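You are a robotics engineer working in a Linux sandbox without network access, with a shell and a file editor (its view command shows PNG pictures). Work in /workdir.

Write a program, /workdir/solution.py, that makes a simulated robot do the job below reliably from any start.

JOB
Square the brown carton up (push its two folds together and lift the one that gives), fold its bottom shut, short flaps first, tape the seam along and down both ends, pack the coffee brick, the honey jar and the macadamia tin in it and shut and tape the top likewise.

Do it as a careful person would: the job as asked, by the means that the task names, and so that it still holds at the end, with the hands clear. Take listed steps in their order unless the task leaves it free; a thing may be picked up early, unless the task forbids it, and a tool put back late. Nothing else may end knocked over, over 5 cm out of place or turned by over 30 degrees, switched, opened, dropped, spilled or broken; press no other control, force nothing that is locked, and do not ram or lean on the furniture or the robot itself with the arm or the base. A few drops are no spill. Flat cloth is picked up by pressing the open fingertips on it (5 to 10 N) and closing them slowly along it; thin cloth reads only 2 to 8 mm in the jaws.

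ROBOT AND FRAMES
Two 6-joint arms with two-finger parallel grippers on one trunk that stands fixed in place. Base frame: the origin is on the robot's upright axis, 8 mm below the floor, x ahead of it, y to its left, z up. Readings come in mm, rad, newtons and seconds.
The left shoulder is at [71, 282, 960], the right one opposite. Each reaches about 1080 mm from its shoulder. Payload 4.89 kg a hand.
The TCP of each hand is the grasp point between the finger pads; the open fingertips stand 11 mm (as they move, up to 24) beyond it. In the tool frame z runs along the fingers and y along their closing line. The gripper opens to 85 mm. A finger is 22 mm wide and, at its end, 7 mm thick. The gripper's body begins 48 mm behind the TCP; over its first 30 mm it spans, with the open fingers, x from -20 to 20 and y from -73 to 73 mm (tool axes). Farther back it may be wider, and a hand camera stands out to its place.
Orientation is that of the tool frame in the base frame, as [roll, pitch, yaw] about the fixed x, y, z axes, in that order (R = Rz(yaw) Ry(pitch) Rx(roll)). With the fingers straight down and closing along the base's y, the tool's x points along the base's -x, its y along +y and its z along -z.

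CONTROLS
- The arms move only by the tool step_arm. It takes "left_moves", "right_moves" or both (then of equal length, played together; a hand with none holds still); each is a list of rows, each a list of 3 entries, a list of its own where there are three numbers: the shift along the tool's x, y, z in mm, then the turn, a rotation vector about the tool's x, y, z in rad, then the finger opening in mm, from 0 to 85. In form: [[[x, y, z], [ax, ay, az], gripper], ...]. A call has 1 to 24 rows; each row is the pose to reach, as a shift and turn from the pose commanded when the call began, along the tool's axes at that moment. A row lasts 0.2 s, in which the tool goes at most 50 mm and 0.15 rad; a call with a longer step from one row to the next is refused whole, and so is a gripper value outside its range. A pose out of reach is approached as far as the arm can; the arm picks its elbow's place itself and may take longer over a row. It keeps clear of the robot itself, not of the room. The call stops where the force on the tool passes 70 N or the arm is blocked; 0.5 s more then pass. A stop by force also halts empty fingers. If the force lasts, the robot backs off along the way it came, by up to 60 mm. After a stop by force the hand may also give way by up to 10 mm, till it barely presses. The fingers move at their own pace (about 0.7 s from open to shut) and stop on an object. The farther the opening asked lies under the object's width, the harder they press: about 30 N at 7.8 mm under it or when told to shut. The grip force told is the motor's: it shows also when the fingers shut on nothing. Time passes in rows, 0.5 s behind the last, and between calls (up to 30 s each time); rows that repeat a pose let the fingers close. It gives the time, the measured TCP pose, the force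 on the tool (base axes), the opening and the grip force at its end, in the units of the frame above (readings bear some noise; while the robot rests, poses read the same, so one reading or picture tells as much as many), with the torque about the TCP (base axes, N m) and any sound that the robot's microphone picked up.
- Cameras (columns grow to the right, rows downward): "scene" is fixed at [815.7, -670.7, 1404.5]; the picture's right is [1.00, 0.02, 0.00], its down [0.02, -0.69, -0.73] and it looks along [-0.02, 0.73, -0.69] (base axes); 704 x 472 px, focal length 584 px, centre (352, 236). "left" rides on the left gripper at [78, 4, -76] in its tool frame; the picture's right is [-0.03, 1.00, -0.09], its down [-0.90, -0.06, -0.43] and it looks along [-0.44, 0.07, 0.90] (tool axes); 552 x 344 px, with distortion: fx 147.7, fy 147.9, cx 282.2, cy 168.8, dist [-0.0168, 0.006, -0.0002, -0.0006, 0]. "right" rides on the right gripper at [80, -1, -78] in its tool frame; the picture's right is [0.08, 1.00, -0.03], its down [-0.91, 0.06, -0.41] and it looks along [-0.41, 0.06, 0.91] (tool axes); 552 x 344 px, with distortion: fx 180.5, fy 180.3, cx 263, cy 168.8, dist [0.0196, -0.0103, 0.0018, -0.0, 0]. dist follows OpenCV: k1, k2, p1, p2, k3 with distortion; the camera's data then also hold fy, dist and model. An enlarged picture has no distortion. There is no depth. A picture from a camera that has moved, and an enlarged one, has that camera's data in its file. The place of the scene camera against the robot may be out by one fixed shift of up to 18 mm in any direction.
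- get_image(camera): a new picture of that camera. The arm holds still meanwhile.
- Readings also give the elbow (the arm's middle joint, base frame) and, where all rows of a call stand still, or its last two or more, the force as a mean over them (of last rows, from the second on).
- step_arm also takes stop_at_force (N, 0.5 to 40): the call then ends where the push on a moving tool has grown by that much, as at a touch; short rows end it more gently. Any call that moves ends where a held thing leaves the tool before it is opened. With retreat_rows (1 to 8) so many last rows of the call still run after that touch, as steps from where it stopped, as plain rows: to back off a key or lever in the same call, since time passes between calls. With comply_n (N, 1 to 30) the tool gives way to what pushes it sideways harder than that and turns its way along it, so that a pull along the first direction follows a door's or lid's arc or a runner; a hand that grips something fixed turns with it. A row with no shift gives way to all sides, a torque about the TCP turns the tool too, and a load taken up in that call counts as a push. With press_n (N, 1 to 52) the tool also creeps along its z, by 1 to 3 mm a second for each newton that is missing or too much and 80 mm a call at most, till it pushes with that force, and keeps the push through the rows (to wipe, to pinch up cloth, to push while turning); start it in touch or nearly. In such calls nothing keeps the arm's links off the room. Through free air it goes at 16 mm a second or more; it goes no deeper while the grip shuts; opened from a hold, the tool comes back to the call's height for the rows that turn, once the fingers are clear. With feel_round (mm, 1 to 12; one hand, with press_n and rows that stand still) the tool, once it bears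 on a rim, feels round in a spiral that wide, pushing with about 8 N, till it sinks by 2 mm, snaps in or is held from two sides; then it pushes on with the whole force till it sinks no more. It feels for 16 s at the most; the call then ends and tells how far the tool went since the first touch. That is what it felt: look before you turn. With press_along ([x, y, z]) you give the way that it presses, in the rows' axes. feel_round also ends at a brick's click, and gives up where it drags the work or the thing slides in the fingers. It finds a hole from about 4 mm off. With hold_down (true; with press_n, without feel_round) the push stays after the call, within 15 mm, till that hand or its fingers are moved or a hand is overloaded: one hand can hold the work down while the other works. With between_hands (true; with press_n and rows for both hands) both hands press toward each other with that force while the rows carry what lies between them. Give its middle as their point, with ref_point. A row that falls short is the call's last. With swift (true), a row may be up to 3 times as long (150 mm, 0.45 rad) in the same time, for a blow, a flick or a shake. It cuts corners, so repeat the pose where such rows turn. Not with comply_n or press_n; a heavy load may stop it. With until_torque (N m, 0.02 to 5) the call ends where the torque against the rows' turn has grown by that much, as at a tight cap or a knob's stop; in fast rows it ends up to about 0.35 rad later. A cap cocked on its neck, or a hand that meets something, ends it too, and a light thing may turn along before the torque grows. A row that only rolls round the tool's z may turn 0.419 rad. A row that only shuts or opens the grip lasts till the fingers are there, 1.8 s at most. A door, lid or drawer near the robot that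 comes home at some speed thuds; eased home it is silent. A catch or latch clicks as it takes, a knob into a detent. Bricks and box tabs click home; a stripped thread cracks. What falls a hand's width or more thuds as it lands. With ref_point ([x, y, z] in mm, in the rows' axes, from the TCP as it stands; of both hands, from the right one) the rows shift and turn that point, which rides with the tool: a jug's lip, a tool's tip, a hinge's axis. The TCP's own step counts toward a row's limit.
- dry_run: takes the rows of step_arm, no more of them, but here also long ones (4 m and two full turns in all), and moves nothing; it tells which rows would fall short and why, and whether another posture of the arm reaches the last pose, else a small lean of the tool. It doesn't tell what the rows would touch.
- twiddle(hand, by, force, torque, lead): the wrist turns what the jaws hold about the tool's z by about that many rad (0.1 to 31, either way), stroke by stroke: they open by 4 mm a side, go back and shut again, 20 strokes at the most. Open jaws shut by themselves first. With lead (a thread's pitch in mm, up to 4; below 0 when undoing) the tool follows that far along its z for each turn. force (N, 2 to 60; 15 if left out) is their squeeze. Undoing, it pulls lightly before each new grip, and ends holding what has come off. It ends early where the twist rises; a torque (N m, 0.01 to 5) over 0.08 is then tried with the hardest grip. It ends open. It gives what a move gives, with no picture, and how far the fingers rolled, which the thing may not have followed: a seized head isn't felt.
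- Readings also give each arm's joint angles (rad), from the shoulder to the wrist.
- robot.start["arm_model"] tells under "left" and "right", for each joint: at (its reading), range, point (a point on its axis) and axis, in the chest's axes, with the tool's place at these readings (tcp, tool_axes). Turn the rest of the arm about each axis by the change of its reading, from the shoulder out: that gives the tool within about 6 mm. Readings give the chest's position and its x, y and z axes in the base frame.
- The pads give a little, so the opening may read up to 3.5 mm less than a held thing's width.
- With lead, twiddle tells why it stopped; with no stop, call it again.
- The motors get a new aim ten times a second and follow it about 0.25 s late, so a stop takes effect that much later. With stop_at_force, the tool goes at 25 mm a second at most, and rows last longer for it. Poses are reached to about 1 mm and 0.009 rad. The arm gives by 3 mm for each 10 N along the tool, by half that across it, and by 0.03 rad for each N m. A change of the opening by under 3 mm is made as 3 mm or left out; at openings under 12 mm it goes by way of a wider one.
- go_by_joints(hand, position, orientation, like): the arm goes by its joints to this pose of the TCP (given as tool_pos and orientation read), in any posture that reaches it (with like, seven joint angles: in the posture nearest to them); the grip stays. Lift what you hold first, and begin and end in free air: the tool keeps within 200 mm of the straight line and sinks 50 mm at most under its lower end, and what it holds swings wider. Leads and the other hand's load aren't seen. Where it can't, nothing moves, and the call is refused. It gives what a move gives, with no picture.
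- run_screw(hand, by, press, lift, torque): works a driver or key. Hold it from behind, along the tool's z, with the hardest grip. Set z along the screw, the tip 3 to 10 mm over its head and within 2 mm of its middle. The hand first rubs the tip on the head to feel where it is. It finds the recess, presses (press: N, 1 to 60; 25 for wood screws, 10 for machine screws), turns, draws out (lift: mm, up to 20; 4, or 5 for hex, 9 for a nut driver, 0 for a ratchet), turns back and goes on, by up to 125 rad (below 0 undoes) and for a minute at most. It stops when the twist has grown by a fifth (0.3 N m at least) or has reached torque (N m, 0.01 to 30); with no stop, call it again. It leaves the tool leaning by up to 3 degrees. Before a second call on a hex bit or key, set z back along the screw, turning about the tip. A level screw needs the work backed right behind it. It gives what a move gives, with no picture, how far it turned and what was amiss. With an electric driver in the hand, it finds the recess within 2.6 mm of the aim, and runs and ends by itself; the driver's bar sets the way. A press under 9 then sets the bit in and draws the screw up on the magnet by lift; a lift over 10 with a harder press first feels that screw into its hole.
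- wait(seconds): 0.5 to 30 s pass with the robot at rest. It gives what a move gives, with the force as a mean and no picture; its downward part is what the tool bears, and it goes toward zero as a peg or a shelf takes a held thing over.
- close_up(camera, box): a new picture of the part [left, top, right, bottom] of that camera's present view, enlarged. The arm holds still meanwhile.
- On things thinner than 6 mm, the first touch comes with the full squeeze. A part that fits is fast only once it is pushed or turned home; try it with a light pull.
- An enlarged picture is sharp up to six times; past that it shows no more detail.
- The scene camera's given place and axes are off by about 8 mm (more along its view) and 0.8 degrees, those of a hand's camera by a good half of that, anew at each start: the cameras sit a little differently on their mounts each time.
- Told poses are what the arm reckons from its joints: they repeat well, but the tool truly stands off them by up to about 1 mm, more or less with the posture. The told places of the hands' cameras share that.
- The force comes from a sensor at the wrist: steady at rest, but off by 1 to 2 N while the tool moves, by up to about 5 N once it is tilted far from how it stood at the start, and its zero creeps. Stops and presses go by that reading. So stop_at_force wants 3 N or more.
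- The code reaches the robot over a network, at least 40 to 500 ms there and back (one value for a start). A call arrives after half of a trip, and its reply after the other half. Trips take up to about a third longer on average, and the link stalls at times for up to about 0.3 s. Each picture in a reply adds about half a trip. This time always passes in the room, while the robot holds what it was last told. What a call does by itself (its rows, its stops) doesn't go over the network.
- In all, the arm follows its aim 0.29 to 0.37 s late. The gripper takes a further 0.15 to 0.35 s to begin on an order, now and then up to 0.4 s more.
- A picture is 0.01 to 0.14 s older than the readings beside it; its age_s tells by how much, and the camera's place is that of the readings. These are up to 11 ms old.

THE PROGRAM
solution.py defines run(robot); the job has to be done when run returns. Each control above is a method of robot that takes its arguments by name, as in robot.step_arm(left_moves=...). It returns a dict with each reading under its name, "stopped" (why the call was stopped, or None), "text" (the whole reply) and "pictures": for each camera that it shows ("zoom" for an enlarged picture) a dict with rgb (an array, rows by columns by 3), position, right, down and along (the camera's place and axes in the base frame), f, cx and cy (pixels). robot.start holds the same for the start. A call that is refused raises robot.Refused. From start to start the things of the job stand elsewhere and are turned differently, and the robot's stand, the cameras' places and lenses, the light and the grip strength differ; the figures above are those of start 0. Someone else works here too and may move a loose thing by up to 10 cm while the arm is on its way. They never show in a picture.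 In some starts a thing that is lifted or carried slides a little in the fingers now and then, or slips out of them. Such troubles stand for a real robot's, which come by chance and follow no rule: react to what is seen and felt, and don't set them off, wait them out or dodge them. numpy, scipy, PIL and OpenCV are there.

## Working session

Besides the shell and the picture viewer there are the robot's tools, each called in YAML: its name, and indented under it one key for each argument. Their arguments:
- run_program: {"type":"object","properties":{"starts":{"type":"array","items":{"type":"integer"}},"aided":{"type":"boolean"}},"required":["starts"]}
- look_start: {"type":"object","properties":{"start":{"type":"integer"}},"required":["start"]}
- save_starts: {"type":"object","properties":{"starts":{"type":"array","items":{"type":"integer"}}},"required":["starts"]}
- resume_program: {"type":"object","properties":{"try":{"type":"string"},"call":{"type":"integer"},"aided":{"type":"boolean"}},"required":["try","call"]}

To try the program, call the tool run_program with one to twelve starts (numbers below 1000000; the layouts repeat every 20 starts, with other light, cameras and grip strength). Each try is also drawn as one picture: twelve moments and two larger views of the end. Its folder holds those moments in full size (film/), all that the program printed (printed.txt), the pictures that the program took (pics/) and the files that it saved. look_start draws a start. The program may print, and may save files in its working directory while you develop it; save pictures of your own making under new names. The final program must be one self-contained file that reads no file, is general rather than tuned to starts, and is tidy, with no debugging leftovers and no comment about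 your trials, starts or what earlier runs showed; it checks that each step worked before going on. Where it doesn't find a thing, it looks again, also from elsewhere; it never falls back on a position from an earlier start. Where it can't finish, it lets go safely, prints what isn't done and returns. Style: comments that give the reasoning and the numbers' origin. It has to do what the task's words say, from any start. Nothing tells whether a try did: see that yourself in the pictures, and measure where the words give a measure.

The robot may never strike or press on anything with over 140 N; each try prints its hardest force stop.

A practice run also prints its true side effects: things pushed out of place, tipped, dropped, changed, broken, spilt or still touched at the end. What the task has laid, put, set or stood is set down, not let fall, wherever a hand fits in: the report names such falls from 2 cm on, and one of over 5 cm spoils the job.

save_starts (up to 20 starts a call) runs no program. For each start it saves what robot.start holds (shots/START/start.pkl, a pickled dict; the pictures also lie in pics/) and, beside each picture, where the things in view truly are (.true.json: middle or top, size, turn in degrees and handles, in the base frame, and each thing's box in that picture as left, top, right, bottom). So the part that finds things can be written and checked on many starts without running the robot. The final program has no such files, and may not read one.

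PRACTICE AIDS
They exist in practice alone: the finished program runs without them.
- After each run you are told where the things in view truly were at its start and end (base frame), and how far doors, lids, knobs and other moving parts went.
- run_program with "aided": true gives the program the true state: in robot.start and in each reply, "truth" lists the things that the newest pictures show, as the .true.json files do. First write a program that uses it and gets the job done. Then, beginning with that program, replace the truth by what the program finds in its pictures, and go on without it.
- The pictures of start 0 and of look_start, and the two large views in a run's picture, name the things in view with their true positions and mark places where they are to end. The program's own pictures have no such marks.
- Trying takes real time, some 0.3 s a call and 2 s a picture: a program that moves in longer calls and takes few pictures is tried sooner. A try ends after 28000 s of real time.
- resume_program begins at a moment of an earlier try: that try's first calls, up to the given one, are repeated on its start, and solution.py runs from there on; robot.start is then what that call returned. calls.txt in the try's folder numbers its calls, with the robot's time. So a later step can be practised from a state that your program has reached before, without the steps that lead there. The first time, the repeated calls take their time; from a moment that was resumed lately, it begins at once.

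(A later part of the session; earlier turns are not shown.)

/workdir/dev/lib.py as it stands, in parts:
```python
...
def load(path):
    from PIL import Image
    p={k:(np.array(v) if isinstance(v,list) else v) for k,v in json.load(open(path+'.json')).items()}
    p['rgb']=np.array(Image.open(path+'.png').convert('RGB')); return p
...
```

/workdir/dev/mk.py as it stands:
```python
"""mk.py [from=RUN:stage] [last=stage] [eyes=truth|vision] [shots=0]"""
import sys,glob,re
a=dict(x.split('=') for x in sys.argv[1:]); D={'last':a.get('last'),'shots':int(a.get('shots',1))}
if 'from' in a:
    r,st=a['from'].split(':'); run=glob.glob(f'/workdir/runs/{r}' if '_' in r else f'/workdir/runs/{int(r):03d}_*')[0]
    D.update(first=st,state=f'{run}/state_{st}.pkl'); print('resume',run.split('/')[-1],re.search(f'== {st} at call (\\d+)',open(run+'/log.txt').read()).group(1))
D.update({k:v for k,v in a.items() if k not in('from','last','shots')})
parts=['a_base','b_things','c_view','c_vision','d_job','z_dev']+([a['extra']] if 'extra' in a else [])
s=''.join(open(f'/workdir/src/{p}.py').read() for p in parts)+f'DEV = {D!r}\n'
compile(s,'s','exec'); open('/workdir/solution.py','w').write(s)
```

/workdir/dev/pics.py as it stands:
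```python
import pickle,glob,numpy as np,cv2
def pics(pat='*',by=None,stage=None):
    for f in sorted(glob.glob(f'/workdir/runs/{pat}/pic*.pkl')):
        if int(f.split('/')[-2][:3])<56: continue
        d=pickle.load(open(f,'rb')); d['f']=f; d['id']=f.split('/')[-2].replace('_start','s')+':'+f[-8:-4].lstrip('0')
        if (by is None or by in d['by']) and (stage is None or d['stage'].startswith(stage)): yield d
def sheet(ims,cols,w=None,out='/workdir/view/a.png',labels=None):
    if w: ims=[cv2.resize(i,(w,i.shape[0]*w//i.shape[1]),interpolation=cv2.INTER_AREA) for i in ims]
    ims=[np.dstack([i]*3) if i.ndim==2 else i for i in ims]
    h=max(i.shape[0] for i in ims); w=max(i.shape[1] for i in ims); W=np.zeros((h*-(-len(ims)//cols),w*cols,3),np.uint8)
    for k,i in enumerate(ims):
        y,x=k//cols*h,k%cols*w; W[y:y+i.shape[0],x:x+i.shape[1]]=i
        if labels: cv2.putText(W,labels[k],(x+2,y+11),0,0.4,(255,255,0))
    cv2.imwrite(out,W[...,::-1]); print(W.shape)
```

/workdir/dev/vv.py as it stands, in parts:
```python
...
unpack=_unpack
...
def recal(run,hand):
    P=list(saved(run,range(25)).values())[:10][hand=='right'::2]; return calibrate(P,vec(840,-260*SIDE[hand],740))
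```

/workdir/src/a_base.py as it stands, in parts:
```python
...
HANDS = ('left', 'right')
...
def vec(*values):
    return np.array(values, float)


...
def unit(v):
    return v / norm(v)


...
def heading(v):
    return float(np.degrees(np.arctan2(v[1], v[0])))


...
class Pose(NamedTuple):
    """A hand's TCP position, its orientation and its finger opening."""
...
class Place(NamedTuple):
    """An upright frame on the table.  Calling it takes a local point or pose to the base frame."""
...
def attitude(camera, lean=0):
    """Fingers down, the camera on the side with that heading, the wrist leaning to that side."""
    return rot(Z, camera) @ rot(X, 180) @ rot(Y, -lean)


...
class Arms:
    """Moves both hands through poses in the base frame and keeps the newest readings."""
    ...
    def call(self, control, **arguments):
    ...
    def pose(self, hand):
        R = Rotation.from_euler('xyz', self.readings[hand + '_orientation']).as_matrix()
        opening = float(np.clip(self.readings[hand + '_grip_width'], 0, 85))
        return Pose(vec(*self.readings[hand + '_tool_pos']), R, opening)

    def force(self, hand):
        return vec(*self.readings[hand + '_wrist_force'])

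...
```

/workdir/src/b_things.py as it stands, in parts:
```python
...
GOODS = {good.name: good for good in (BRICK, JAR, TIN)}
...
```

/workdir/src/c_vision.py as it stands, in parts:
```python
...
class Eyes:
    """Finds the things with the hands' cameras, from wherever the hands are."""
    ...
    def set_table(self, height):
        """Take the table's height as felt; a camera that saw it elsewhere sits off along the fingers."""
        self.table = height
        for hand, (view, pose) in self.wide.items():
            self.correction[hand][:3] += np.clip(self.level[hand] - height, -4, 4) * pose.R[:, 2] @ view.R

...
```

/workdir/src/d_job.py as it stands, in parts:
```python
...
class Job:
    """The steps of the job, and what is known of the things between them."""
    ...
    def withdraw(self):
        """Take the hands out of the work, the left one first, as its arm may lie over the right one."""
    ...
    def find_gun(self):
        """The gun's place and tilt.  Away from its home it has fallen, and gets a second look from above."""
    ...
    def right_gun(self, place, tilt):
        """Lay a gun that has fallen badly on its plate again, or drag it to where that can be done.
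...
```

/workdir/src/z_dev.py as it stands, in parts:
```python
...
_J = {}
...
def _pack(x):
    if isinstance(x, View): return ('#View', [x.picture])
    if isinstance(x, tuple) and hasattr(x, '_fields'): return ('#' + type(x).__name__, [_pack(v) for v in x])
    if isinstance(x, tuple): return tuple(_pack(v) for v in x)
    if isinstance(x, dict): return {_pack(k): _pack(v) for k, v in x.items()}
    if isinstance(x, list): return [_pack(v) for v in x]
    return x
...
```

```bash
cd /workdir && sed -n 1,335p src/d_job.py; sed -n 615,630p src/d_job.py; sed -n '/^class Shape/,$p' src/b_things.py
```

```text
# ----------------------------------------------------------------------------------- the job

FREE, TIGHT = HALF_LENGTH + 28, HALF_LENGTH - 4  # fingertips beside the end walls; 6 mm into each gives 14 N
PARKING_X, PARKING_Y = range(730, 920, 20), range(195, 340, 20)  # on the table, left of the work, in easy reach
RETRIES = 5  # a thing may be moved, and then slip, several times within one step
VIEWPOINTS = {  # (y, x) of further places to look from; together they cover what the hands can reach
    'left': ((120, 790), (330, 690), (-40, 700)),
    'right': ((-260, 780), (-600, 800), (-380, 660), (-160, 720)),
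}


def beside_ends(hand, height, pitch, reach):
    """Two fingertips before the middle of an end wall, pointing `pitch` below level, wrist leaning out."""
    side = SIDE[hand]
    pose = tips_at((side * reach, 0, height), attitude(90 - 90 * side, 22), 60, -1)
    return pose.turned(rot(X, 90 - pitch), height * Z)


def on_flap(inward, crease, angle, radius):
    """A point on the outer face of a flap that is folded `angle` towards `inward`."""
    hinge = crease * Z - inward * (HALF_LENGTH if inward[0] else HALF_WIDTH)
    return hinge + rot(np.cross(Z, inward), angle) @ (radius * Z - BOARD / 2 * inward)


class Job:
    """The steps of the job, and what is known of the things between them."""

    def __init__(self, robot):
        self.arms = Arms(robot)
        self.eyes = Eyes(self.arms)
        self.goods = {}  # those on the table, as last seen
        self.flat = None  # where the carton lies while it is flat
        self.carton = self.stance = None  # where and how it stands after that
        self.load = None  # the good that the left hand took last, and that grasp
        self.pinned = False  # whether the left hand holds untaped flaps down
        self.cut = False  # whether the upper seam's tape is laid and cut
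        self.gun_home = None
        self.roller = (GUN_ROLLER - GUN_GRIP) @ GUN_HOLD  # where the held gun's roller is, in the tool frame

    def spot(self, x, y, yaw=0):
        return Place(vec(x, y, self.eyes.table), yaw)

    @property
    def bench(self):
        """Where the carton is squared: all of it on the table, both folds in reach, clear of the gun."""
        gun = self.gun_home(GUN_OUTLINE)[:, 1].max()
        return self.spot(822, max(-70, gun + 255), -90)

    @property
    def stand(self):
        """Where it is turned over and packed."""
        return self.spot(790, max(-55, self.bench.o[1] - 20), -92)

    @property
    def box(self):
        """Where it is shut: askew, so that the gun reaches both ends and the arms pass each other."""
        return self.spot(810, -25, -57)

    @property
    def crease(self):
        """The height of the upper flaps' hinges."""
        return self.stance.middle + WALL_HEIGHT / 2

    # ---------------------------------------------------------------- looking and recovering

    def overview(self, y, x=750):
        """A hand above everything, its camera taking in the table from the near edge on."""
        return self.spot(x, y)(Pose(340 * Z, attitude(180, 7), 85))

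    def rest(self, *hands):
        self.arms.travel(**{hand: self.overview({'left': 270, 'right': -450}[hand]) for hand in hands})

    def search(self, what, hand, look, *arguments):
        """Look from where the hand is, then from other places above its side of the table."""
        found = look(hand, *arguments)
        for y, x in VIEWPOINTS[hand]:
            if not found:
                self.arms.travel(**{hand: self.overview(y, x)})
                found = look(hand, *arguments)
        if not found:
            raise Trouble(f'the {what} is nowhere to be seen')
        return found

    def find_flat(self, near):
        """Look down on the flat carton, with the right hand kept to its own side."""
        x, y, _ = near.o
        self.arms.travel(left=self.overview(270), right=self.overview(min(y - 20, -90), x - 80).up(-30))
        self.flat = self.search('carton', 'right', self.eyes.flat)
        return self.flat

    def find_good(self, name):
        self.goods[name] = self.search(name, 'left', self.eyes.good, name)
        return self.goods[name]

    def find_carton(self, near, *stances):
        """Look down on the erected carton; three views tell where it is, and in which of the stances."""
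        arms = self.arms
        top = max(stance.top for stance in stances)
        here = arms.aim['right']
        if here.p[2] < self.eyes.table + top + 60:
            arms.move(right=[within_reach('right', here.back(25).up(max(0, self.eyes.table + top + 20 - here.p[2])))])
        camera, views = (near.yaw - 100) / 2, []
        for x, y, lean in ((120, -110, 10), (110, 50, 10), (0, -30, 0), (60, -70, 5), (150, -20, 15)):
            above = Pose(near((x, y, min(top + 200, 430))), attitude(camera, lean), 85)
            arms.travel(right=within_reach('right', above))
            views.append(self.eyes.view('right', grid(near.o + top * Z, 200, 20)))
            found = len(views) > 2 and self.eyes.carton(views[-3:], stances, near)
            if found:
                self.stance, self.carton = found
                if norm(self.carton.o - near.o) > 8: note('carton', self.carton, near)
                return
        raise Trouble('the carton does not stand as it should')

    def withdraw(self):
        """Take the hands out of the work, the left one first, as its arm may lie over the right one."""
        arms = self.arms
        for hand in HANDS[self.pinned:]:
            here = arms.aim[hand]
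            if hand not in arms.holding:
                here = here.grip(min(85, here.g + 10))
            arms.move(pace=SLOW, **{hand: [here, here.back(15).up(20)]})
            level = self.eyes.table + (self.stance.top if self.stance else 150) + (220 if hand in arms.holding else 60)
            high = within_reach(hand, here.back(40).up(max(20, level - here.p[2])))
            arms.move(pace=STEADY, **{hand: [high]})
            if hand == 'left':
                arms.travel(left=self.overview(380, 800).up(50).grip(high.g))
            elif hand in arms.holding:
                if (here.R @ GUN_HOLD.T)[2, 2] < 0.5:  # the gun is on edge, so near the carton
                    arms.travel(right=within_reach(hand, self.gun_at(200, self.stance.top + 50, -35)))
                self.return_gun()
        self.rest('right')
        if 'left' in arms.holding:
            self.park()
        self.rest(*HANDS[self.pinned:])

    def recover(self):
        """Withdraw; if that is broken off too, as by a slip, go on from where the hands are then."""
        for _ in range(3):
            try:
                return self.withdraw()
            except Trouble as trouble:
                print(f'While drawing back, {trouble}.')

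    def persist(self, step, *arguments):
        """Do a step; where it goes wrong, draw back and begin it anew with a fresh look."""
        for _ in range(RETRIES):
            try:
                return step(*arguments)
            except Trouble as trouble:
                print(f'{step.__name__}: {trouble}; trying again.')
                note('trouble', [f'{f.name}:{f.lineno}' for f in traceback.extract_tb(trouble.__traceback__)][1:4])
                shot()
                self.recover()
        return step(*arguments)

    # ------------------------------------------------------------------------ getting ready

    def calibrate(self):
        """Look at the table from five sides with each camera, to learn how it sits on its bracket."""
        middles = {hand: vec(840, -260 * SIDE[hand], self.eyes.table) for hand in HANDS}
        pictures = {hand: [] for hand in HANDS}
        sides = ((90, 0, -30, 0), (135, -15, -30, 50), (270, 0, -30, 0), (225, 10, -50, -50), (180, -15, -30, 0))
        for camera, lean, x, y in sides:
            self.arms.travel(**{hand: Pose(middles[hand] + (x, y * side, 285), attitude(-side * camera, lean), 85)
                                for hand, side in SIDE.items()})
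            for hand in HANDS:
                pictures[hand].append(self.eyes.close_up(hand, grid(middles[hand], 160, 160)))
        for hand in HANDS:
            self.eyes.calibrate(hand, pictures[hand], middles[hand])

    def survey(self):
        """Find the table's exact height by touching the flat carton, then the places of all things."""
        arms, eyes = self.arms, self.eyes
        self.calibrate()
        flat = self.find_flat(self.spot(790, -160))
        top = tips_at(flat((50, -30, FLAT_HEIGHT)), attitude(180), 60)
        arms.travel(right=top.up(22))
        higher = arms.feel('right', top.up(-9)).p[2] - top.p[2]
        if higher > 8:
            raise Trouble('the hand did not come down on the carton')
        eyes.set_table(eyes.table + higher)
        self.find_flat(flat)
        arms.travel(left=self.overview(190), right=self.overview(-450))
        self.gun_home, _ = self.search('tape gun', 'right', eyes.gun)
        for name in GOODS:
            self.find_good(name)
        note('table', eyes.table, eyes.table - dev_table(), [z - eyes.table for z in eyes.level.values()], self.flat, self.gun_home, [g.place for g in self.goods.values()])

    def in_the_way(self, good):
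        """Whether a good would meet the carton, or a low hand with its camera, during the work."""
        zones = [(self.stand, 245, 140), (self.box, 200, 140)]  # how far to the left, and to either side
        if not self.carton:
            zones += [(self.flat, 195, 140), (self.bench, 245, 140), (self.bench, 280, 40)]
        for place, reach, breadth in zones:
            x, y, _ = place.local(good.place.o)
            if x > -reach - good.length / 2 and abs(y) < breadth + good.length / 2:
                return True
        return False

    def clear_table(self):
        """Put aside the goods that are in the way, the leftmost first, which frees places for the others."""
        for name in sorted(self.goods, key=lambda name: -self.goods[name].place.o[1]):
            if self.in_the_way(self.find_good(name)):
                self.persist(self.put_aside, name)

    def drag(self, start, goal, newtons, **spots):
        """Slide a thing under fingertips that press on spots of its top: it holds better on the pads than on wood.

        Each wrist leans towards its shoulder as far as the reach asks for.
        """
        arms = self.arms
        way, holds = [start.towards(goal, part) for part in steps(0, 1, 0.1)], {}
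        for hand, spot in spots.items():
            camera = heading(SHOULDER[hand] - start.o) - way[4].yaw
            for lean in range(0, 51, 10):
                hold = holds[hand] = tips_at(spot, attitude(camera, lean), 38, np.sign(lean))
                if reachable(hand, start(hold), start(hold).back(50).up(40), goal(hold).up(40)):
                    break
            else:
                raise Trouble(f"a thing is out of the {hand} hand's reach")
        self.fly(**{hand: start(hold).back(50).up(40) for hand, hold in holds.items()})
        arms.move(**{hand: [start(hold).up(8)] for hand, hold in holds.items()}, pace=SLOW)
        arms.press(holds, -Z, newtons, {hand: arms.force(hand) for hand in holds}, 30)
        sunk = {hand: hold.up(arms.aim[hand].p[2] - start(hold).p[2]) for hand, hold in holds.items()}
        arms.move(**{hand: [place(hold) for place in way] for hand, hold in sunk.items()}, pace=SLOW)
        arms.move(**{hand: [within_reach(hand, goal(hold).grip(50).up(60))] for hand, hold in holds.items()})
        note('dragged', start, goal)

    def fetch_carton(self):
        """Slide the flat carton until it is seen at the bench."""
        goal = self.bench.shifted(15)
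        for _ in range(4):
            flat = self.find_flat(self.flat)
            if norm(flat.o - goal.o) < 12 and abs(flat.yaw - goal.yaw) < 4:
                return
            self.drag(flat, goal, 12, left=(-130, -15, FLAT_HEIGHT), right=(110, -15, FLAT_HEIGHT))
            self.flat = goal
        raise Trouble('the carton does not slide to the bench')

    # -------------------------------------------------------------------------------- goods

    def obstacles(self, but):
        things = [good for name, good in self.goods.items() if name != but]
        if self.carton:
            size = 2 * HALF_LENGTH + 10, 2 * HALF_WIDTH + 10, self.stance.top
            things.append(Thing('carton', *size, place=self.carton))
        return things

    def gap(self, good):
        """The least gap between a good and what stands around it."""
        x, y = good.length / 2, good.width / 2
        outline = circle(0, 0, y, 0) if good.round else np.clip(circle(0, 0, x + y, 0), (-x, -y, 0), (x, y, 0))
        return min([thing.distance(good.place(outline)).min() for thing in self.obstacles(good.name)], default=99)

    def room(self, pose, but=None):
        """The least gap between a hand and what stands around it."""
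        points = np.vstack([hand_points(pose.back(distance)) for distance in (0, 30, 60)])
        heights = points[:, 2] - self.eyes.table
        gaps = [thing.distance(points[heights < thing.height + 10]).min(initial=99) for thing in self.obstacles(but)]
        return min(gaps, default=99) if heights.min() > 2 else 0

    def best_grasp(self, good, style=None):
        """The left hand's best grasp on a good; a `style` fixes its lean and its offset from the middle.

        It is held near its top, so that the fingers stay clear of the other goods in the carton.
        """
        leans, offset = ([style[0]], style[1]) if style else ((0, 10, 20, 30, -10, -20, -30, -40, -50), 0)
        best, least = None, np.inf
        for lean, camera in product(leans, range(0, 360, 15 if good.round else 180)):
            point = max(35, good.round * (good.height - 13)) * Z - offset * rot(Z, camera) @ X
            pose = good.place(Pose(point, attitude(camera, lean), good.width + 24))
            cost = abs(lean) + abs(roll_of('left', pose)) / 20
            if cost < least and reachable('left', pose, pose.back(80).up(20)):
                room = self.room(pose, good.name)
                cost += 5 * max(0, 15 - room)
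                if room > (8 if style else 2) and cost < least:
                    best, least = pose, cost
        return best

    def drag_good(self, good):
        """Slide and turn a good by the shortest clear way to where it can be grasped, and a third further."""
        for distance, turn, direction in product(range(60, 180, 20), (0, 25, -25, 50, -50), range(0, 360, 15)):
            way = rot(Z, direction) @ X
            goal = Place(good.place(distance * way), good.place.yaw + turn)
            path = [good._replace(place=good.place.towards(goal, part)) for part in steps(0, 1, 0.17)]
            x, y, _ = goal.o
            clear = min(map(self.gap, path)) > min(15, self.gap(good))
            if PARKING_X[0] < x < 1000 and y < PARKING_Y[-1] and clear and all(map(self.best_grasp, path[3:])):
                # The fingers press behind its middle, so that it does not tip forward.
                return self.drag(good.place, goal, 8, left=good.height * Z - 6 * way)
        raise Trouble(f'the {good.name} cannot be grasped where it is')

    def take(self, name, style=None):
        """Pick a good up, after a close look has shown it where the hand is heading."""
        arms = self.arms
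        good = self.goods[name]
        for _ in range(4):
            grasp = self.best_grasp(good, style)
            if not grasp:
                raise Trouble(f'the {name} cannot be grasped where it is')
            self.fly(left=grasp.back(80).up(20))
            seen = self.eyes.good('left', name, good.place)
            if not seen:
                raise Trouble(f'the {name} is not where it was')
            shift, turn = seen.place.o - good.place.o, 0 if seen.round else wrap(seen.place.yaw - good.place.yaw, 180)
            settled = seen.round == good.round and norm(shift) < 12 and abs(turn) < 10
            grasp = grasp.turned(rot(Z, turn), good.place.o).moved(shift)
            good = self.goods[name] = seen
            if settled:
                break
            note('MOVED', name, shift, turn)
        else:
            raise Trouble(f'the {name} does not keep still')
        arms.move(left=[grasp.back(55)], pace=STEADY)
        arms.ease(left=[grasp])
        arms.grasp('left', good.width, 9)
        self.load = good, arms.aim['left']
        arms.move(left=[arms.aim['left'].up(10), arms.aim['left'].back(60).up(40)], pace=STEADY)

    def fly(self, **goals):
        """Bring the hands to poses, by ways high enough to clear the carton if they pass near."""
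        ways = {}
        for hand, goal in goals.items():
            here, way = self.arms.aim[hand], self.arms.swing(hand, goal)
            if self.carton and min(norm((pose.p - self.carton.o)[:2]) for pose in [here] + way) < 260:
                level = self.eyes.table + self.stance.top + 70
                way = [pose.up(max(0, level - pose.p[2])) for pose in [here.grip(goal.g)] + way] + [goal]
            ways[hand] = [within_reach(hand, pose) for pose in way[:-1]] + [goal]
        self.arms.move(**ways)

    def park(self):
        """Set the good in the left hand on the nearest free place from which it can be packed."""
        arms = self.arms
        self.cut = False
        note('held', arms.pose('left').p[2] - straddle(90).p[2])

    # --------------------------------------------------------------------------------- tape

    def gun_grasp(self, place):
        """The grasp on the lying gun, turned a little where the last joint would meet its end stop."""
        grasp = place(Pose(GUN_GRIP, GUN_HOLD, 55))
        for turn in sorted(range(-15, 16), key=abs):
            pose = grasp.turned(rot(Z, turn), grasp.p)
            before = pose.back(100)
            if reachable('right', pose, before) and roll_of('right', pose) * roll_of('right', before) > 0:
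                return pose
        return None

    def find_gun(self):
class Shape(NamedTuple):
    """How a thing looks from above, in its own frame."""
    height: float  # of the face that shows most
    period: float  # the turn after which it looks the same; 0 for any
    solids: list  # the corners of its convex parts
    rims: list  # further convex outlines
    paint: tuple  # the lowest and the highest hues of the solids

    @property
    def radius(self):
        return np.linalg.norm(np.vstack(self.solids + self.rims)[:, :2], axis=1).max()


def oblong(left, right, near, far, *heights):
    return vec(*[(x, y, z) for z in heights for x, y in ((left, near), (right, near), (right, far), (left, far))])


def circle(x, y, radius, *heights):
    return vec(*[(x + radius * cos(a), y + radius * sin(a), z) for z in heights for a in range(0, 360, 12)])


# Ranges of the two hues, with room for the cameras' colour casts.
PAINTS = {
    BRICK.name: ((0.03, -0.6), (1, 0.02)),  # green
    JAR.name: ((-0.7, -2), (0, -0.33)),  # brass and amber
    TIN.name: ((-0.1, -0.03), (0.9, 1)),  # steel and blue
}
CARD, RED = ((-0.45, -0.9), (0, -0.13)), ((-2, -0.4), (-0.55, 0.5))


def good_shape(good):
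    x, y, z, paint = good.length / 2, good.width / 2, good.height, PAINTS[good.name]
    if good.round:  # nothing else has a lid's outline, so its colour may be further off
        return Shape(z, 0, [circle(0, 0, y, 0, z)], [circle(0, 0, y, z)], paint + vec([-0.1], [0.1]))
    if GOODS[good.name].round:
        return Shape(y, 180, [circle(-y, 0, y, -x, x) @ rot(Y, -90)], [], paint)
    return Shape(z, 180, [oblong(-x, x, -y, y, 0, z)], [oblong(-x, x, -y, y, z)], paint)


def carton_shape(stance):
    outline = (-HALF_LENGTH - 1, HALF_LENGTH + 1, stance.near, stance.far)
    rims = [oblong(*outline, stance.top)] + [oblong(*outline[:2], y, y, stance.top) for y in stance.lines]
    return Shape(stance.top, 180, [oblong(*outline, 0, stance.top)], rims, CARD)


# The flat carton shows its outline, two creases, and two slits between the flaps that tell its ends apart.
SLITS = [oblong(-33, -27, 52, 126, 12), oblong(-33, -27, -126, -52, 12)]
FLAT_SHAPE = Shape(10, 360, [oblong(-180, 180, -126, 126, 10)], [oblong(-180, 180, -50, 50, 10)] + SLITS, CARD)

# The gun's parts: the red hub and handle, the roll of tape and the steel plate.
HUB, HUB_RADIUS = vec(36, 7.5, 54), 36.8
HANDLE, ROLL = oblong(-153, -25, -31, -9, 12, 46), circle(*HUB[:2], 55, 5, 53)
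PLATE = vec((-39, -35, 0), (139, -57, 0), (145, -48, 0), (65, 21, 0), (-39, 21, 0))
# The ways that the gun comes to rest, as its tilt about its length and the rise of its head: on its
# plate, upside down, on edge on its roll, and on edge on its back.
GUN_RESTS = {0: 0, 180: 4, -90: 22, 90: 6}


def resting(points, tilt):
    """Points of the gun when it rests with that tilt."""
    turn = rot(Y, -GUN_RESTS[tilt]) @ rot(X, tilt)
    middle, lowest = turn @ (GUN_HEIGHT / 2 * Z), (np.vstack([HANDLE, ROLL, PLATE]) @ turn[2]).min()
    return points @ turn.T - (*middle[:2], lowest)


def gun_shape(tilt):
    if tilt == 0:
        red, other = [HANDLE, circle(*HUB[:2], HUB_RADIUS, HUB[2])], [ROLL[30:]]
    elif tilt == 180:  # the plate hides most of the hub and the roll
        red, other = [np.minimum(HANDLE, (-39, 0, 46)), vec((4, 22, 4), (67, 22, 4), (36, 42, 4))], [PLATE, ROLL[1:14]]
    else:
        red, other = [HANDLE], [ROLL, circle(*GUN_ROLLER[:2], ROLLER_RADIUS, 5, 53)]
    return Shape(52, 360, [resting(part, tilt) for part in red], [resting(part, tilt) for part in other], RED)
```

```bash
cd /workdir && python3 - <<'E'
exec(open('dev/vv.py').read())
S=unpack(pickle.load(open('runs/067_start107/state_tape.pkl','rb')))
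print(S.keys()); print({k:(str(v)[:150]) for k,v in S['job'].items()}); print({k:str(v)[:200] for k,v in S['eyes'].items()}); print(S['T'].get('red tape gun'))
E
sed -n '/^class Eyes/,$p' src/c_vision.py | sed -n '1,75p'; sed -n '/    def gun(/,/    def taped/p' src/c_vision.py; cat src/x_test.py
```

```text
dict_keys(['n', 'T', 'job', 'eyes', 'aim', 'sent'])
{'goods': "{'coffee brick': Thing(name='coffee brick', length=100, width=50, height=50, round=False, place=Place(o=array([910. , 275. , 735.4]), yaw=0)), 'honey ", 'flat': 'Place(o=array([823.2, -86.5, 733.9]), yaw=np.float64(-90.4551288447328))', 'carton': 'Place(o=array([810. , -25. , 735.4]), yaw=-57)', 'stance': 'Stance(middle=127, top=180, near=-78, far=78, lines=(-24, 24))', 'load': 'None', 'pinned': 'True', 'cut': 'False', 'gun_home': 'Place(o=array([ 809.9, -672.9,  735.4]), yaw=np.float64(37.5))', 'roller': '[138.2  30.5 138.2]'}
{'table': '735.4', 'wide': "{'left': (<__main__.View object at 0x7f0abd582510>, Pose(p=array([ 556.4,   67.8, 1036.4]), R=array([[-1.,  0.,  0.],\n       [ 0.,  1.,  0.],\n       [-0.,  0., -1.]]), g=85.0)), 'right': (<__main__.Vi", 'correction': "{'left': array([-3.1,  1. ,  2.5,  0.1,  0.2,  0. ]), 'right': array([-1.5, -0.4, -6.2,  1.2, -0.2, -0.3])}", 'level': "{'left': np.float64(733.250401917241), 'right': np.float64(734.8590991185054)}"}
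{'name': 'red tape gun', 'centre': [834.0, -585.0, 762.0], 'size': [307.0, 125.0, 58.0], 'yaw': 0.0, 'tilt': 0, 'foot_top_z': [733.0, 791.0], 'handles': [[741.0, -603.0, 762.0]]}
class Eyes:
    """Finds the things with the hands' cameras, from wherever the hands are."""

    def __init__(self, arms):
        self.arms = arms
        self.table = 740  # a usual table's height, until this one is measured
        self.wide = {hand: (View(arms.readings['pictures'][hand]), arms.pose(hand)) for hand in HANDS}
        self.correction, self.level = {}, {}

    def close_up(self, hand, points):
        """An enlarged picture that takes in the points; the camera rides on the hand as in its first picture."""
        (view, then), now = self.wide[hand], self.arms.pose(hand)
        pixels = view.pixels(then.p + (points.reshape(-1, 3) - now.p) @ now.R @ then.R.T)
        size = vec(*view.picture['rgb'].shape[1::-1])
        low = np.clip(pixels.min(axis=0) - 8, 0, size - 80)
        box = [*low, *np.clip(pixels.max(axis=0) + 8, low + 80, size)]
        return self.arms.call('close_up', camera=hand, box=[int(side) for side in box])['pictures']['zoom']

    def view(self, hand, points):
        return View(self.close_up(hand, points), self.correction[hand])

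    def calibrate(self, hand, pictures, middle):
        self.correction[hand], self.level[hand] = calibrate(pictures, middle)
        self.table = np.mean(list(self.level.values()))

    def set_table(self, height):
        """Take the table's height as felt; a camera that saw it elsewhere sits off along the fingers."""
        self.table = height
        for hand, (view, pose) in self.wide.items():
            self.correction[hand][:3] += np.clip(self.level[hand] - height, -4, 4) * pose.R[:, 2] @ view.R

    def find(self, hand, shapes, least, near=None, yaw=0, span=180):
        """Which of the shapes is in view, and where: the best fits in a wide picture each get a close one."""
        pose, reach = self.arms.pose(hand), MOST_SHIFT
        if not near:
            sight = pose.R @ vec(-0.2, 0, 1)  # through the middle of the view before the fingers
            camera = pose.p + pose.R @ vec(80, 0, -80)
            height = camera[2] - self.table
            near, reach = Place(camera - sight * height / sight[2], yaw), 0.75 * height
        view = self.view(hand, grid(near.o + shapes[0].height * Z, reach + shapes[0].radius, 20))
        step, fits = 2.5 + shapes[0].radius / 100, []
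        peaks = [peak for shape in shapes for peak in match([view], shape, near, reach, span, step)]
        for _, place in sorted(peaks, key=lambda peak: -peak[0])[:5]:
            view = self.view(hand, place(circle(0, 0, 1.25 * shapes[0].radius + 12, 0, shapes[0].height)))
            fits.append(best_fit([view], shapes, place, 30, 90 if shapes[0].radius < 100 else 20))
            if fits[-1][0] > max(least + 0.1, 0.4):  # beyond doubt
                break
        score, index, place = max(fits, key=lambda fit: fit[0])
        return (index, place) if score > least else None

    def flat(self, hand):
        """The flat carton, with its x axis towards the robot's right."""
        found = self.find(hand, [FLAT_SHAPE], FLAT_SCORE, yaw=-90, span=80)
        return found and found[1]

    def carton(self, views, stances, near):
        """Which of the stances the erected carton has, and its place."""
        score, index, place = best_fit(views, [carton_shape(stance) for stance in stances], near, MOST_SHIFT, 45)
        return (stances[index], place) if score > CARD_SCORE else None

    def good(self, hand, name, near=None):
        """A good as it stands or lies."""
        forms = [GOODS[name]] + [GOODS[name].fallen()] * GOODS[name].round
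        found = self.find(hand, [good_shape(form) for form in forms], GOOD_SCORE, near)
        return found and forms[found[0]]._replace(place=found[1])

    def gun(self, hand, near=None):
        """The gun's place, and the tilt that it rests with; a clear fit on its plate spares trying the rest."""
        shapes = [gun_shape(tilt) for tilt in GUN_RESTS]
        found = self.find(hand, shapes[:1], 2.2 * GUN_SCORE, near) or self.find(hand, shapes, GUN_SCORE, near)
        return found and (found[1], list(GUN_RESTS)[found[0]])

    def gun_slip(self):
        pose = self.arms.pose('right')
        return gun_slip(self.view('right', pose.p + (ROLL - GUN_GRIP) @ GUN_HOLD @ pose.R.T), pose)
    def gun(self, hand, near=None):
        """The gun's place, and the tilt that it rests with; a clear fit on its plate spares trying the rest."""
        shapes = [gun_shape(tilt) for tilt in GUN_RESTS]
        found = self.find(hand, shapes[:1], 2.2 * GUN_SCORE, near) or self.find(hand, shapes, GUN_SCORE, near)
        return found and (found[1], list(GUN_RESTS)[found[0]])

    def gun_slip(self):
        pose = self.arms.pose('right')
        return gun_slip(self.view('right', pose.p + (ROLL - GUN_GRIP) @ GUN_HOLD @ pose.R.T), pose)

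    def taped(self, hand, place, first, last):

def drops(self):
    arms = self.arms; crease = self.crease; top, end = crease + BOARD / 2 + ROLLER_RADIUS, HALF_LENGTH + BOARD / 2 + ROLLER_RADIUS
    for way in ([(200, 150, -35)], [(200, 150, -35), (end + 20, top + 14, -15), (100, top + 14, 0)]):
        self.persist(self.take_gun)
        arms.travel(right=self.gun_at(*way[0])); arms.move(right=[self.gun_at(*w) for w in way])
        arms.release('right', 50); arms.call('wait', seconds=1); note('DROP')
        self.withdraw()
Job.drops = drops
```

save_starts:
  starts: [109]

```text
shots/109: start.pkl, pics/000_scene.true.json, pics/000_right.true.json, pics/000_left.true.json
```

```bash
cd /workdir && cat > dev/state.py <<'E'
"""state.py RUN cut pinned: hand-built state_tape.pkl for an unaided run (bottom seam); needs save_starts"""
exec(open('/workdir/dev/vv.py').read())
run=sys.argv[1]; st=run.split('start')[1]
S=unpack(pickle.load(open('runs/067_start107/state_tape.pkl','rb')))
start=pickle.load(open(f'shots/{st}/start.pkl','rb'))
T={}
for f in glob.glob(f'shots/{st}/pics/*.true.json'):
    j=json.load(open(f))
    for t in (j if isinstance(j,list) else j['things']): T[t['name']]=t
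table=min(T[n]['foot_top_z'][0] for n in GOODS if n in T)
class R: pass
R.start=start; A=Arms(R); E=Eyes(A)
for h in HANDS: E.correction[h],E.level[h]=recal(run,h)
print(E.level,table); E.set_table(table+0.5)
S['eyes']={k:v for k,v in E.__dict__.items() if k!='arms'}; S['T']={}
g=T.get('red tape gun'); J=S['job']
J['gun_home']=Place(vec(*g['centre'][:2],E.table),g['yaw']) if g else Place(vec(*map(float,sys.argv[4:6]),E.table),float(sys.argv[6]))
J['carton']=Place(vec(810,-25,E.table),-57); J['cut']=sys.argv[2]=='1'; J['pinned']=sys.argv[3]=='1'
if not J['pinned']: S['aim']['left']=Place(vec(750,270,E.table),0)(Pose(340*Z,attitude(180,7),85))
print(J['gun_home']); pickle.dump(_pack(S),open(f'runs/{run}/state_tape.pkl','wb')); open(f'runs/{run}/log.txt','w').write('== tape at call 0\n')
E
python3 dev/state.py 070_start109 1 0
cat > src/x_test.py <<'E'

def gunlog(*a):
    j = _J['job']; r = j.arms.call('get_image', camera='right'); t = [t for t in r['truth'] if 'gun' in t['name']]
    r = j.arms.call('get_image', camera='scene'); t += [t for t in r['truth'] if 'gun' in t['name']]
    P = j.arms.pose('right'); s = ''
    if t: t = t[0]; d = unit(vec(*t['centre']) - t['handles'][0]); s = f"gun {t['centre']} head {heading(d):.0f} down {np.degrees(np.arcsin(-d[2])):.0f} tilt {t['tilt']} foot {t['foot_top_z'][0]-j.eyes.table:.0f}"
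    print(_J['n'], *a, 'tcp', P.p.round(), 'z', P.R[:, 2].round(1), f"g{P.g:.1f}/{j.arms.readings['right_gripper_force']}", j.arms.force('right').round(), s)
_move = Arms.move
def _logged(self, *a, **k):
    r = _move(self, *a, **k)
    if _J.get('log') and 'right' in self.holding: gunlog()
    return r
Arms.move = _logged
def once(self):
    _J['log'] = 1; self.right_gun(*self.find_gun()); gunlog('end')
Job.once = once
E
python3 dev/mk.py from=070_start109:tape fresh=1 extra=x_test steps=once
```

```text
{'left': np.float64(731.336715859617), 'right': np.float64(730.439377235051)} 731.0Traceback (most recent call last):
  File "/workdir/dev/state.py", line 17, in <module>
    J['gun_home']=Place(vec(*g['centre'][:2],E.table),g['yaw']) if g else Place(vec(*map(float,sys.argv[4:6]),E.table),float(sys.argv[6]))
                                                                                                                             ~~~~~~~~^^^
IndexError: list index out of range
Traceback (most recent call last):
  File "/workdir/dev/mk.py", line 6, in <module>
    D.update(first=st,state=f'{run}/state_{st}.pkl'); print('resume',run.split('/')[-1],re.search(f'== {st} at call (\\d+)',open(run+'/log.txt').read()).group(1))
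                                                                                                                            ~~~~^^^^^^^^^^^^^^^^
FileNotFoundError: [Errno 2] No such file or directory: '/workdir/runs/070_start109/log.txt'
```

```bash
cd /workdir && grep -h "table" runs/*_start9/log.txt | cut -c1-120; H=$(grep -h "table" runs/*_start9/log.txt | tail -1 | grep -o '([-0-9,]*)' | sed -n 2p | tr -d '()' | tr ',' ' '); python3 dev/state.py 070_start109 1 0 $H && python3 dev/mk.py from=070_start109:tape fresh=1 extra=x_test steps=once
```

```text
32 table 731.5 0.5 -0.8 1.3 (801,-290,-114) (893,-648,16) (1002,125,31) (803,77,0) (801,-45,0) | th2 b:0,-0,0,0 t:0,?,0,
== clear_table at call 32 t=35.5
{'left': np.float64(731.336715859617), 'right': np.float64(730.439377235051)} 731.0Traceback (most recent call last):
  File "/workdir/dev/state.py", line 17, in <module>
    J['gun_home']=Place(vec(*g['centre'][:2],E.table),g['yaw']) if g else Place(vec(*map(float,sys.argv[4:6]),E.table),float(sys.argv[6]))
                                                                                                                             ~~~~~~~~^^^
IndexError: list index out of range
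```

resume_program:
  try: "070_start109"
  call: 398
  aided: true

```text
start 109: the program crashed; ended at 700 s after 0 calls; force stops 0; side effects: farm carton back bottom is still touched; farm carton front bottom is still touched; picture: runs/072_start109/film.png
truly, at the start (base frame, mm): coffee brick middle [1003.0, 124.0, 756.0], turned -148.0 degrees; brown carton inside top [792.0, -203.0, 810.0], turned -114.0 degrees; honey jar middle [800.0, -45.0, 764.0], turned 7.0 degrees; macadamia tin middle [802.0, 78.0, 760.0], turned 44.0 degrees; brown carton back bottom flap middle [690.0, -322.0, 742.0], turned to 0.0 degrees (shut 90.0, open 0.0); brown carton right bottom flap middle [681.0, -351.0, 735.0], turned to -0.0 degrees (shut 90.0, open 0.0); brown carton front bottom flap middle [752.0, -185.0, 733.0], turned to 0.0 degrees (shut 90.0, open 0.0); brown carton left bottom flap middle [768.0, -159.0, 739.0], turned to 0.0 degrees (shut 90.0, open 0.0); brown carton back wall middle [771.0, -358.0, 742.0], turned to 178.0 degrees (shut 90.0, open 0.0)
truly, at the end (base frame, mm): brown carton middle [745.0, -67.0, 858.0], turned -57.0 degrees; coffee brick middle [910.0, 275.0, 756.0], turned 90.0 degrees; brown carton inside top [810.0, -25.0, 902.0], turned -57.0 degrees; honey jar middle [810.0, 315.0, 764.0], turned 37.0 degrees; macadamia tin middle [749.0, 236.0, 760.0], turned 59.0 degrees; brown carton left bottom flap middle [773.0, 33.0, 904.0], turned to 90.0 degrees (shut 90.0, open 0.0); brown carton left wall middle [752.0, 65.0, 858.0], turned to 90.4 degrees (shut 90.0, open 0.0); brown carton back bottom flap middle [842.0, -3.0, 908.0], turned to 90.3 degrees (shut 90.0, open 0.0); brown carton front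 bottom flap middle [777.0, -46.0, 908.0], turned to 90.3 degrees (shut 90.0, open 0.0); brown carton back wall middle [874.0, 17.0, 858.0], turned to 89.6 degrees (shut 90.0, open 0.0); brown carton right bottom flap middle [847.0, -82.0, 904.0], turned to 90.0 degrees (shut 90.0, open 0.0); brown carton left top flap middle [752.0, 65.0, 773.0], turned to 0.0 degrees (shut 90.0, open 0.0); brown carton back top flap middle [874.0, 17.0, 769.0], turned to 0.1 degrees (shut 90.0, open 0.0); brown carton front top flap middle [746.0, -66.0, 769.0], turned to 0.7 degrees (shut 90.0, open 0.0); brown carton right wall middle [868.0, -114.0, 858.0], turned to 90.4 degrees (shut 90.0, open 0.0); brown carton right top flap middle [867.0, -114.0, 773.0], turned to 0.8 degrees (shut 90.0, open 0.0)
truly, parts that move: brown carton back bottom flap turns from 90 (shut) to 0 (open) degrees: 0 at the start, -0.5 to 90.3 on the way, 90.3 at the end; brown carton right bottom flap turns from 90 (shut) to 0 (open) degrees: -0 at the start, -0 to 91.5 on the way, 90 at the end; brown carton front bottom flap turns from 90 (shut) to 0 (open) degrees: 0 at the start, 0 to 90.3 on the way, 90.3 at the end; brown carton left bottom flap turns from 90 (shut) to 0 (open) degrees: 0 at the start, 0 to 91.6 on the way, 90 at the end; brown carton back wall turns from 90 (shut) to 0 (open) degrees: 178 at the start, 45 to 178 on the way, 89.6 at the end; brown carton left wall turns from 90 (shut) to 0 (open) degrees: 2 at the start, 2 to 135 on the way, 90.4 at the end; brown carton left top flap turns from 90 (shut) to 0 (open) degrees: 0 at the start, 0 to 0 on the way, 0 at the end; brown carton front top flap turns from 90 (shut) to 0 (open) degrees: 0 at the start, -0.5 to 1.7 on the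 way, 0.7 at the end
Traceback (most recent call last):
  File "solution.py", line 1615, in run
    job = Job(robot)
  File "solution.py", line 807, in __init__
    self.eyes = Eyes(self.arms)
                ~~~~^^^^^^^^^^^
  File "solution.py", line 699, in __init__
    self.wide = {hand: (View(arms.readings['pictures'][hand]), arms.pose(hand)) for hand in HANDS}
                             ~~~~~~~~~~~~~~~~~~~~~~~~~^^^^^^
KeyError: 'left'
```

```bash
cd /workdir && cat $(ls -d runs/* | tail -1)/log.txt
```

```text
cat: runs/072_start109/log.txt: No such file or directory
```

```bash
cd /workdir && python3 dev/state.py 070_start109 1 0 893 -648 16; python3 - <<'E'
import cv2
im=cv2.imread('/workdir/runs/072_start109/film.png'); cv2.imwrite('/workdir/view/a.png',cv2.resize(im[600:],None,fx=.7,fy=.7,interpolation=cv2.INTER_AREA))
E
ls -d runs/0[56]* | tr '\n' ' ' | sed 's/runs\///g'; grep -h "== turn_over" runs/06[56]*/log.txt | cut -c1-40 | tr '\n' ' '
```

```text
{'left': np.float64(731.336715859617), 'right': np.float64(730.439377235051)} 731.0
Place(o=array([ 893. , -648. ,  731.5]), yaw=16.0)
050_start11 051_start0 051_start11 052_start0 052_start11 053_start0 053_start1 053_start2 053_start3 054_start0 054_start1 054_start11 054_start2 054_start3 055_start4 055_start5 056_start4 056_start5 056_start6 056_start7 057_start0 057_start11 057_start3 057_start5 057_start8 057_start9 058_start5 059_start5 060_start5 061_start5 062_start10 062_start11 062_start12 062_start13 062_start2 062_start3 063_start3 064_start3 065_start14 065_start15 065_start16 065_start17 065_start18 065_start19 066_start21 066_start22 066_start23 066_start25 066_start36 067_start104 067_start106 067_start107 067_start108 069_start107 == turn_over at call 335 t=654.3 == turn_over at call 283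 t=527.4 == turn_over at call 277 t=515.3 == turn_over at call 297 t=522.8 == turn_over at call 280 t=556.4 == turn_over at call 296 t=543.7 == turn_over at call 283 t=491.4 == turn_over at call 297 t=571.3 == turn_over at call 296 t=599.1 == turn_over at call 303 t=554.6 == turn_over at call 292 t=490.5 
```

View /workdir/view/a.png

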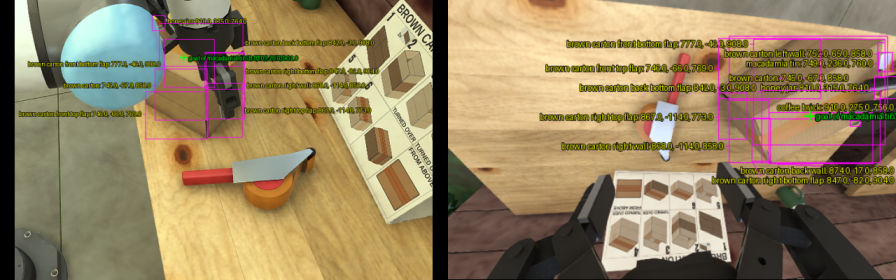

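```bash
cd /workdir && python3 dev/state.py 070_start109 1 0 893 -648 16 && cat >> src/x_test.py <<'E'
def leave(self):
    self.arms.aim['left'] = self.arms.pose('left'); self.pinned = False; self.withdraw()
Job.leave = leave
E
python3 dev/mk.py from=070_start109:tape fresh=1 extra=x_test steps=leave,once
```

```text
{'left': np.float64(731.336715859617), 'right': np.float64(730.439377235051)} 731.0
Place(o=array([ 893. , -648. ,  731.5]), yaw=16.0)
resume 070_start109 0
```

resume_program:
  try: "070_start109"
  call: 398
  aided: true

```text
start 109: the program ran to its end; ended at 776 s after 50 calls; force stops 0; side effects: farm gun on the floor; picture: runs/073_start109/film.png
truly, at the start (base frame, mm): coffee brick middle [1003.0, 124.0, 756.0], turned -148.0 degrees; brown carton inside top [792.0, -203.0, 810.0], turned -114.0 degrees; honey jar middle [800.0, -45.0, 764.0], turned 7.0 degrees; macadamia tin middle [802.0, 78.0, 760.0], turned 44.0 degrees; brown carton back bottom flap middle [690.0, -322.0, 742.0], turned to 0.0 degrees (shut 90.0, open 0.0); brown carton right bottom flap middle [681.0, -351.0, 735.0], turned to -0.0 degrees (shut 90.0, open 0.0); brown carton front bottom flap middle [752.0, -185.0, 733.0], turned to 0.0 degrees (shut 90.0, open 0.0); brown carton left bottom flap middle [768.0, -159.0, 739.0], turned to 0.0 degrees (shut 90.0, open 0.0); brown carton back wall middle [771.0, -358.0, 742.0], turned to 178.0 degrees (shut 90.0, open 0.0)
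truly, at the end (base frame, mm): brown carton middle [745.0, -66.0, 858.0], turned -57.0 degrees; coffee brick middle [910.0, 275.0, 756.0], turned 90.0 degrees; brown carton inside top [809.0, -25.0, 902.0], turned -57.0 degrees; honey jar middle [810.0, 315.0, 764.0], turned 37.0 degrees; macadamia tin middle [749.0, 236.0, 760.0], turned 59.0 degrees; brown carton left bottom flap middle [772.0, 34.0, 904.0], turned to 90.0 degrees (shut 90.0, open 0.0); brown carton left wall middle [751.0, 66.0, 858.0], turned to 90.4 degrees (shut 90.0, open 0.0); brown carton back bottom flap middle [841.0, -3.0, 908.0], turned to 90.3 degrees (shut 90.0, open 0.0); brown carton back wall middle [873.0, 18.0, 858.0], turned to 89.6 degrees (shut 90.0, open 0.0); brown carton front bottom flap middle [777.0, -45.0, 908.0], turned to 90.3 degrees (shut 90.0, open 0.0); brown carton left top flap middle [751.0, 66.0, 773.0], turned to 0.0 degrees (shut 90.0, open 0.0); brown carton right wall middle [867.0, -114.0, 858.0], turned to 90.4 degrees (shut 90.0, open 0.0); brown carton right bottom flap middle [846.0, -82.0, 904.0], turned to 90.0 degrees (shut 90.0, open 0.0); brown carton right top flap middle [866.0, -114.0, 773.0], turned to 0.8 degrees (shut 90.0, open 0.0); brown carton back top flap middle [873.0, 18.0, 769.0], turned to -0.0 degrees (shut 90.0, open 0.0); brown carton front top flap middle [745.0, -66.0, 769.0], turned to 0.9 degrees (shut 90.0, open 0.0)
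truly, parts that move: brown carton back bottom flap turns from 90 (shut) to 0 (open) degrees: 0 at the start, 0 to 90.3 on the way, 90.3 at the end; brown carton right bottom flap turns from 90 (shut) to 0 (open) degrees: -0 at the start, -0 to 90 on the way, 90 at the end; brown carton front bottom flap turns from 90 (shut) to 0 (open) degrees: 0 at the start, 0 to 90.3 on the way, 90.3 at the end; brown carton left bottom flap turns from 90 (shut) to 0 (open) degrees: 0 at the start, 0 to 90 on the way, 90 at the end; brown carton back wall turns from 90 (shut) to 0 (open) degrees: 178 at the start, 89.6 to 178 on the way, 89.6 at the end; brown carton left wall turns from 90 (shut) to 0 (open) degrees: 90.4 at the start, 90.4 to 90.4 on the way, 90.4 at the end; brown carton left top flap turns from 90 (shut) to 0 (open) degrees: 0 at the start, 0 to 0 on the way, 0 at the end; brown carton back top flap turns from 90 (shut) to 0 (open) degrees: 0.1 at the start, -0 to 0.1 on the way, -0 at the end
```

```bash
cd /workdir && cat $(ls -d runs/* | tail -1)/log.txt
```

```text
== leave at call 218 t=699.9
== once at call 225 t=715.3
  see[233] gun ODD (846,-315,-20) true (844,-313,-20) 175 0.26 0.67 0.33 0.25
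  see[241] gun ODD (846,-311,-20) true (844,-310,-21) 175 0.23 0.72 0.36 0.35
247 tcp [ 733. -248.  759.] z [-0.  0. -1.] g22.1/43.6 [ 0. -1.  1.] gun [844.0, -308.0, 759.0] head -31 down -4 tilt 176 foot -12
250 tcp [ 874. -301. 1046.] z [-0.  0. -1.] g22.1/44.1 [ 0. -0. -4.] gun [985.0, -361.0, 1037.0] head -31 down -0 tilt 179 foot 276
250 hangs | th90 b:90,90,90,90 t:0,1,1,-0 
253 tcp [ 820. -431. 1056.] z [-0.  -0.7 -0.7] g22.1/44.5 [ 1. -1. -3.] gun [802.0, -520.0, 1144.0] head -106 down -48 tilt 131 foot 278
256 tcp [ 956. -396. 1047.] z [ 0.5  0.2 -0.8] g22.1/43.9 [ 1. -0. -4.] gun [926.0, -388.0, 907.0] head 154 down 75 tilt 101 foot 20
261 tcp [ 719. -482.  784.] z [-0. -0. -1.] g22.1/44.4 [2. 0. 4.] gun [593.0, -508.0, 758.0] head -171 down 8 tilt 172 foot -24
264 tcp [ 717. -481.  757.] z [-0.  0. -1.] g22.1/44.3 [ 1. -1. -0.] gun [594.0, -507.0, 757.0] head -171 down -3 tilt 177 foot -12
  [266]  ['heard: thud, thud, thud']
268 end tcp [ 714. -483.  857.] z [ 0.  0. -1.] g60.5/0.1 [ 1. -0.  0.] 
== end at call 268 t=775.7
```

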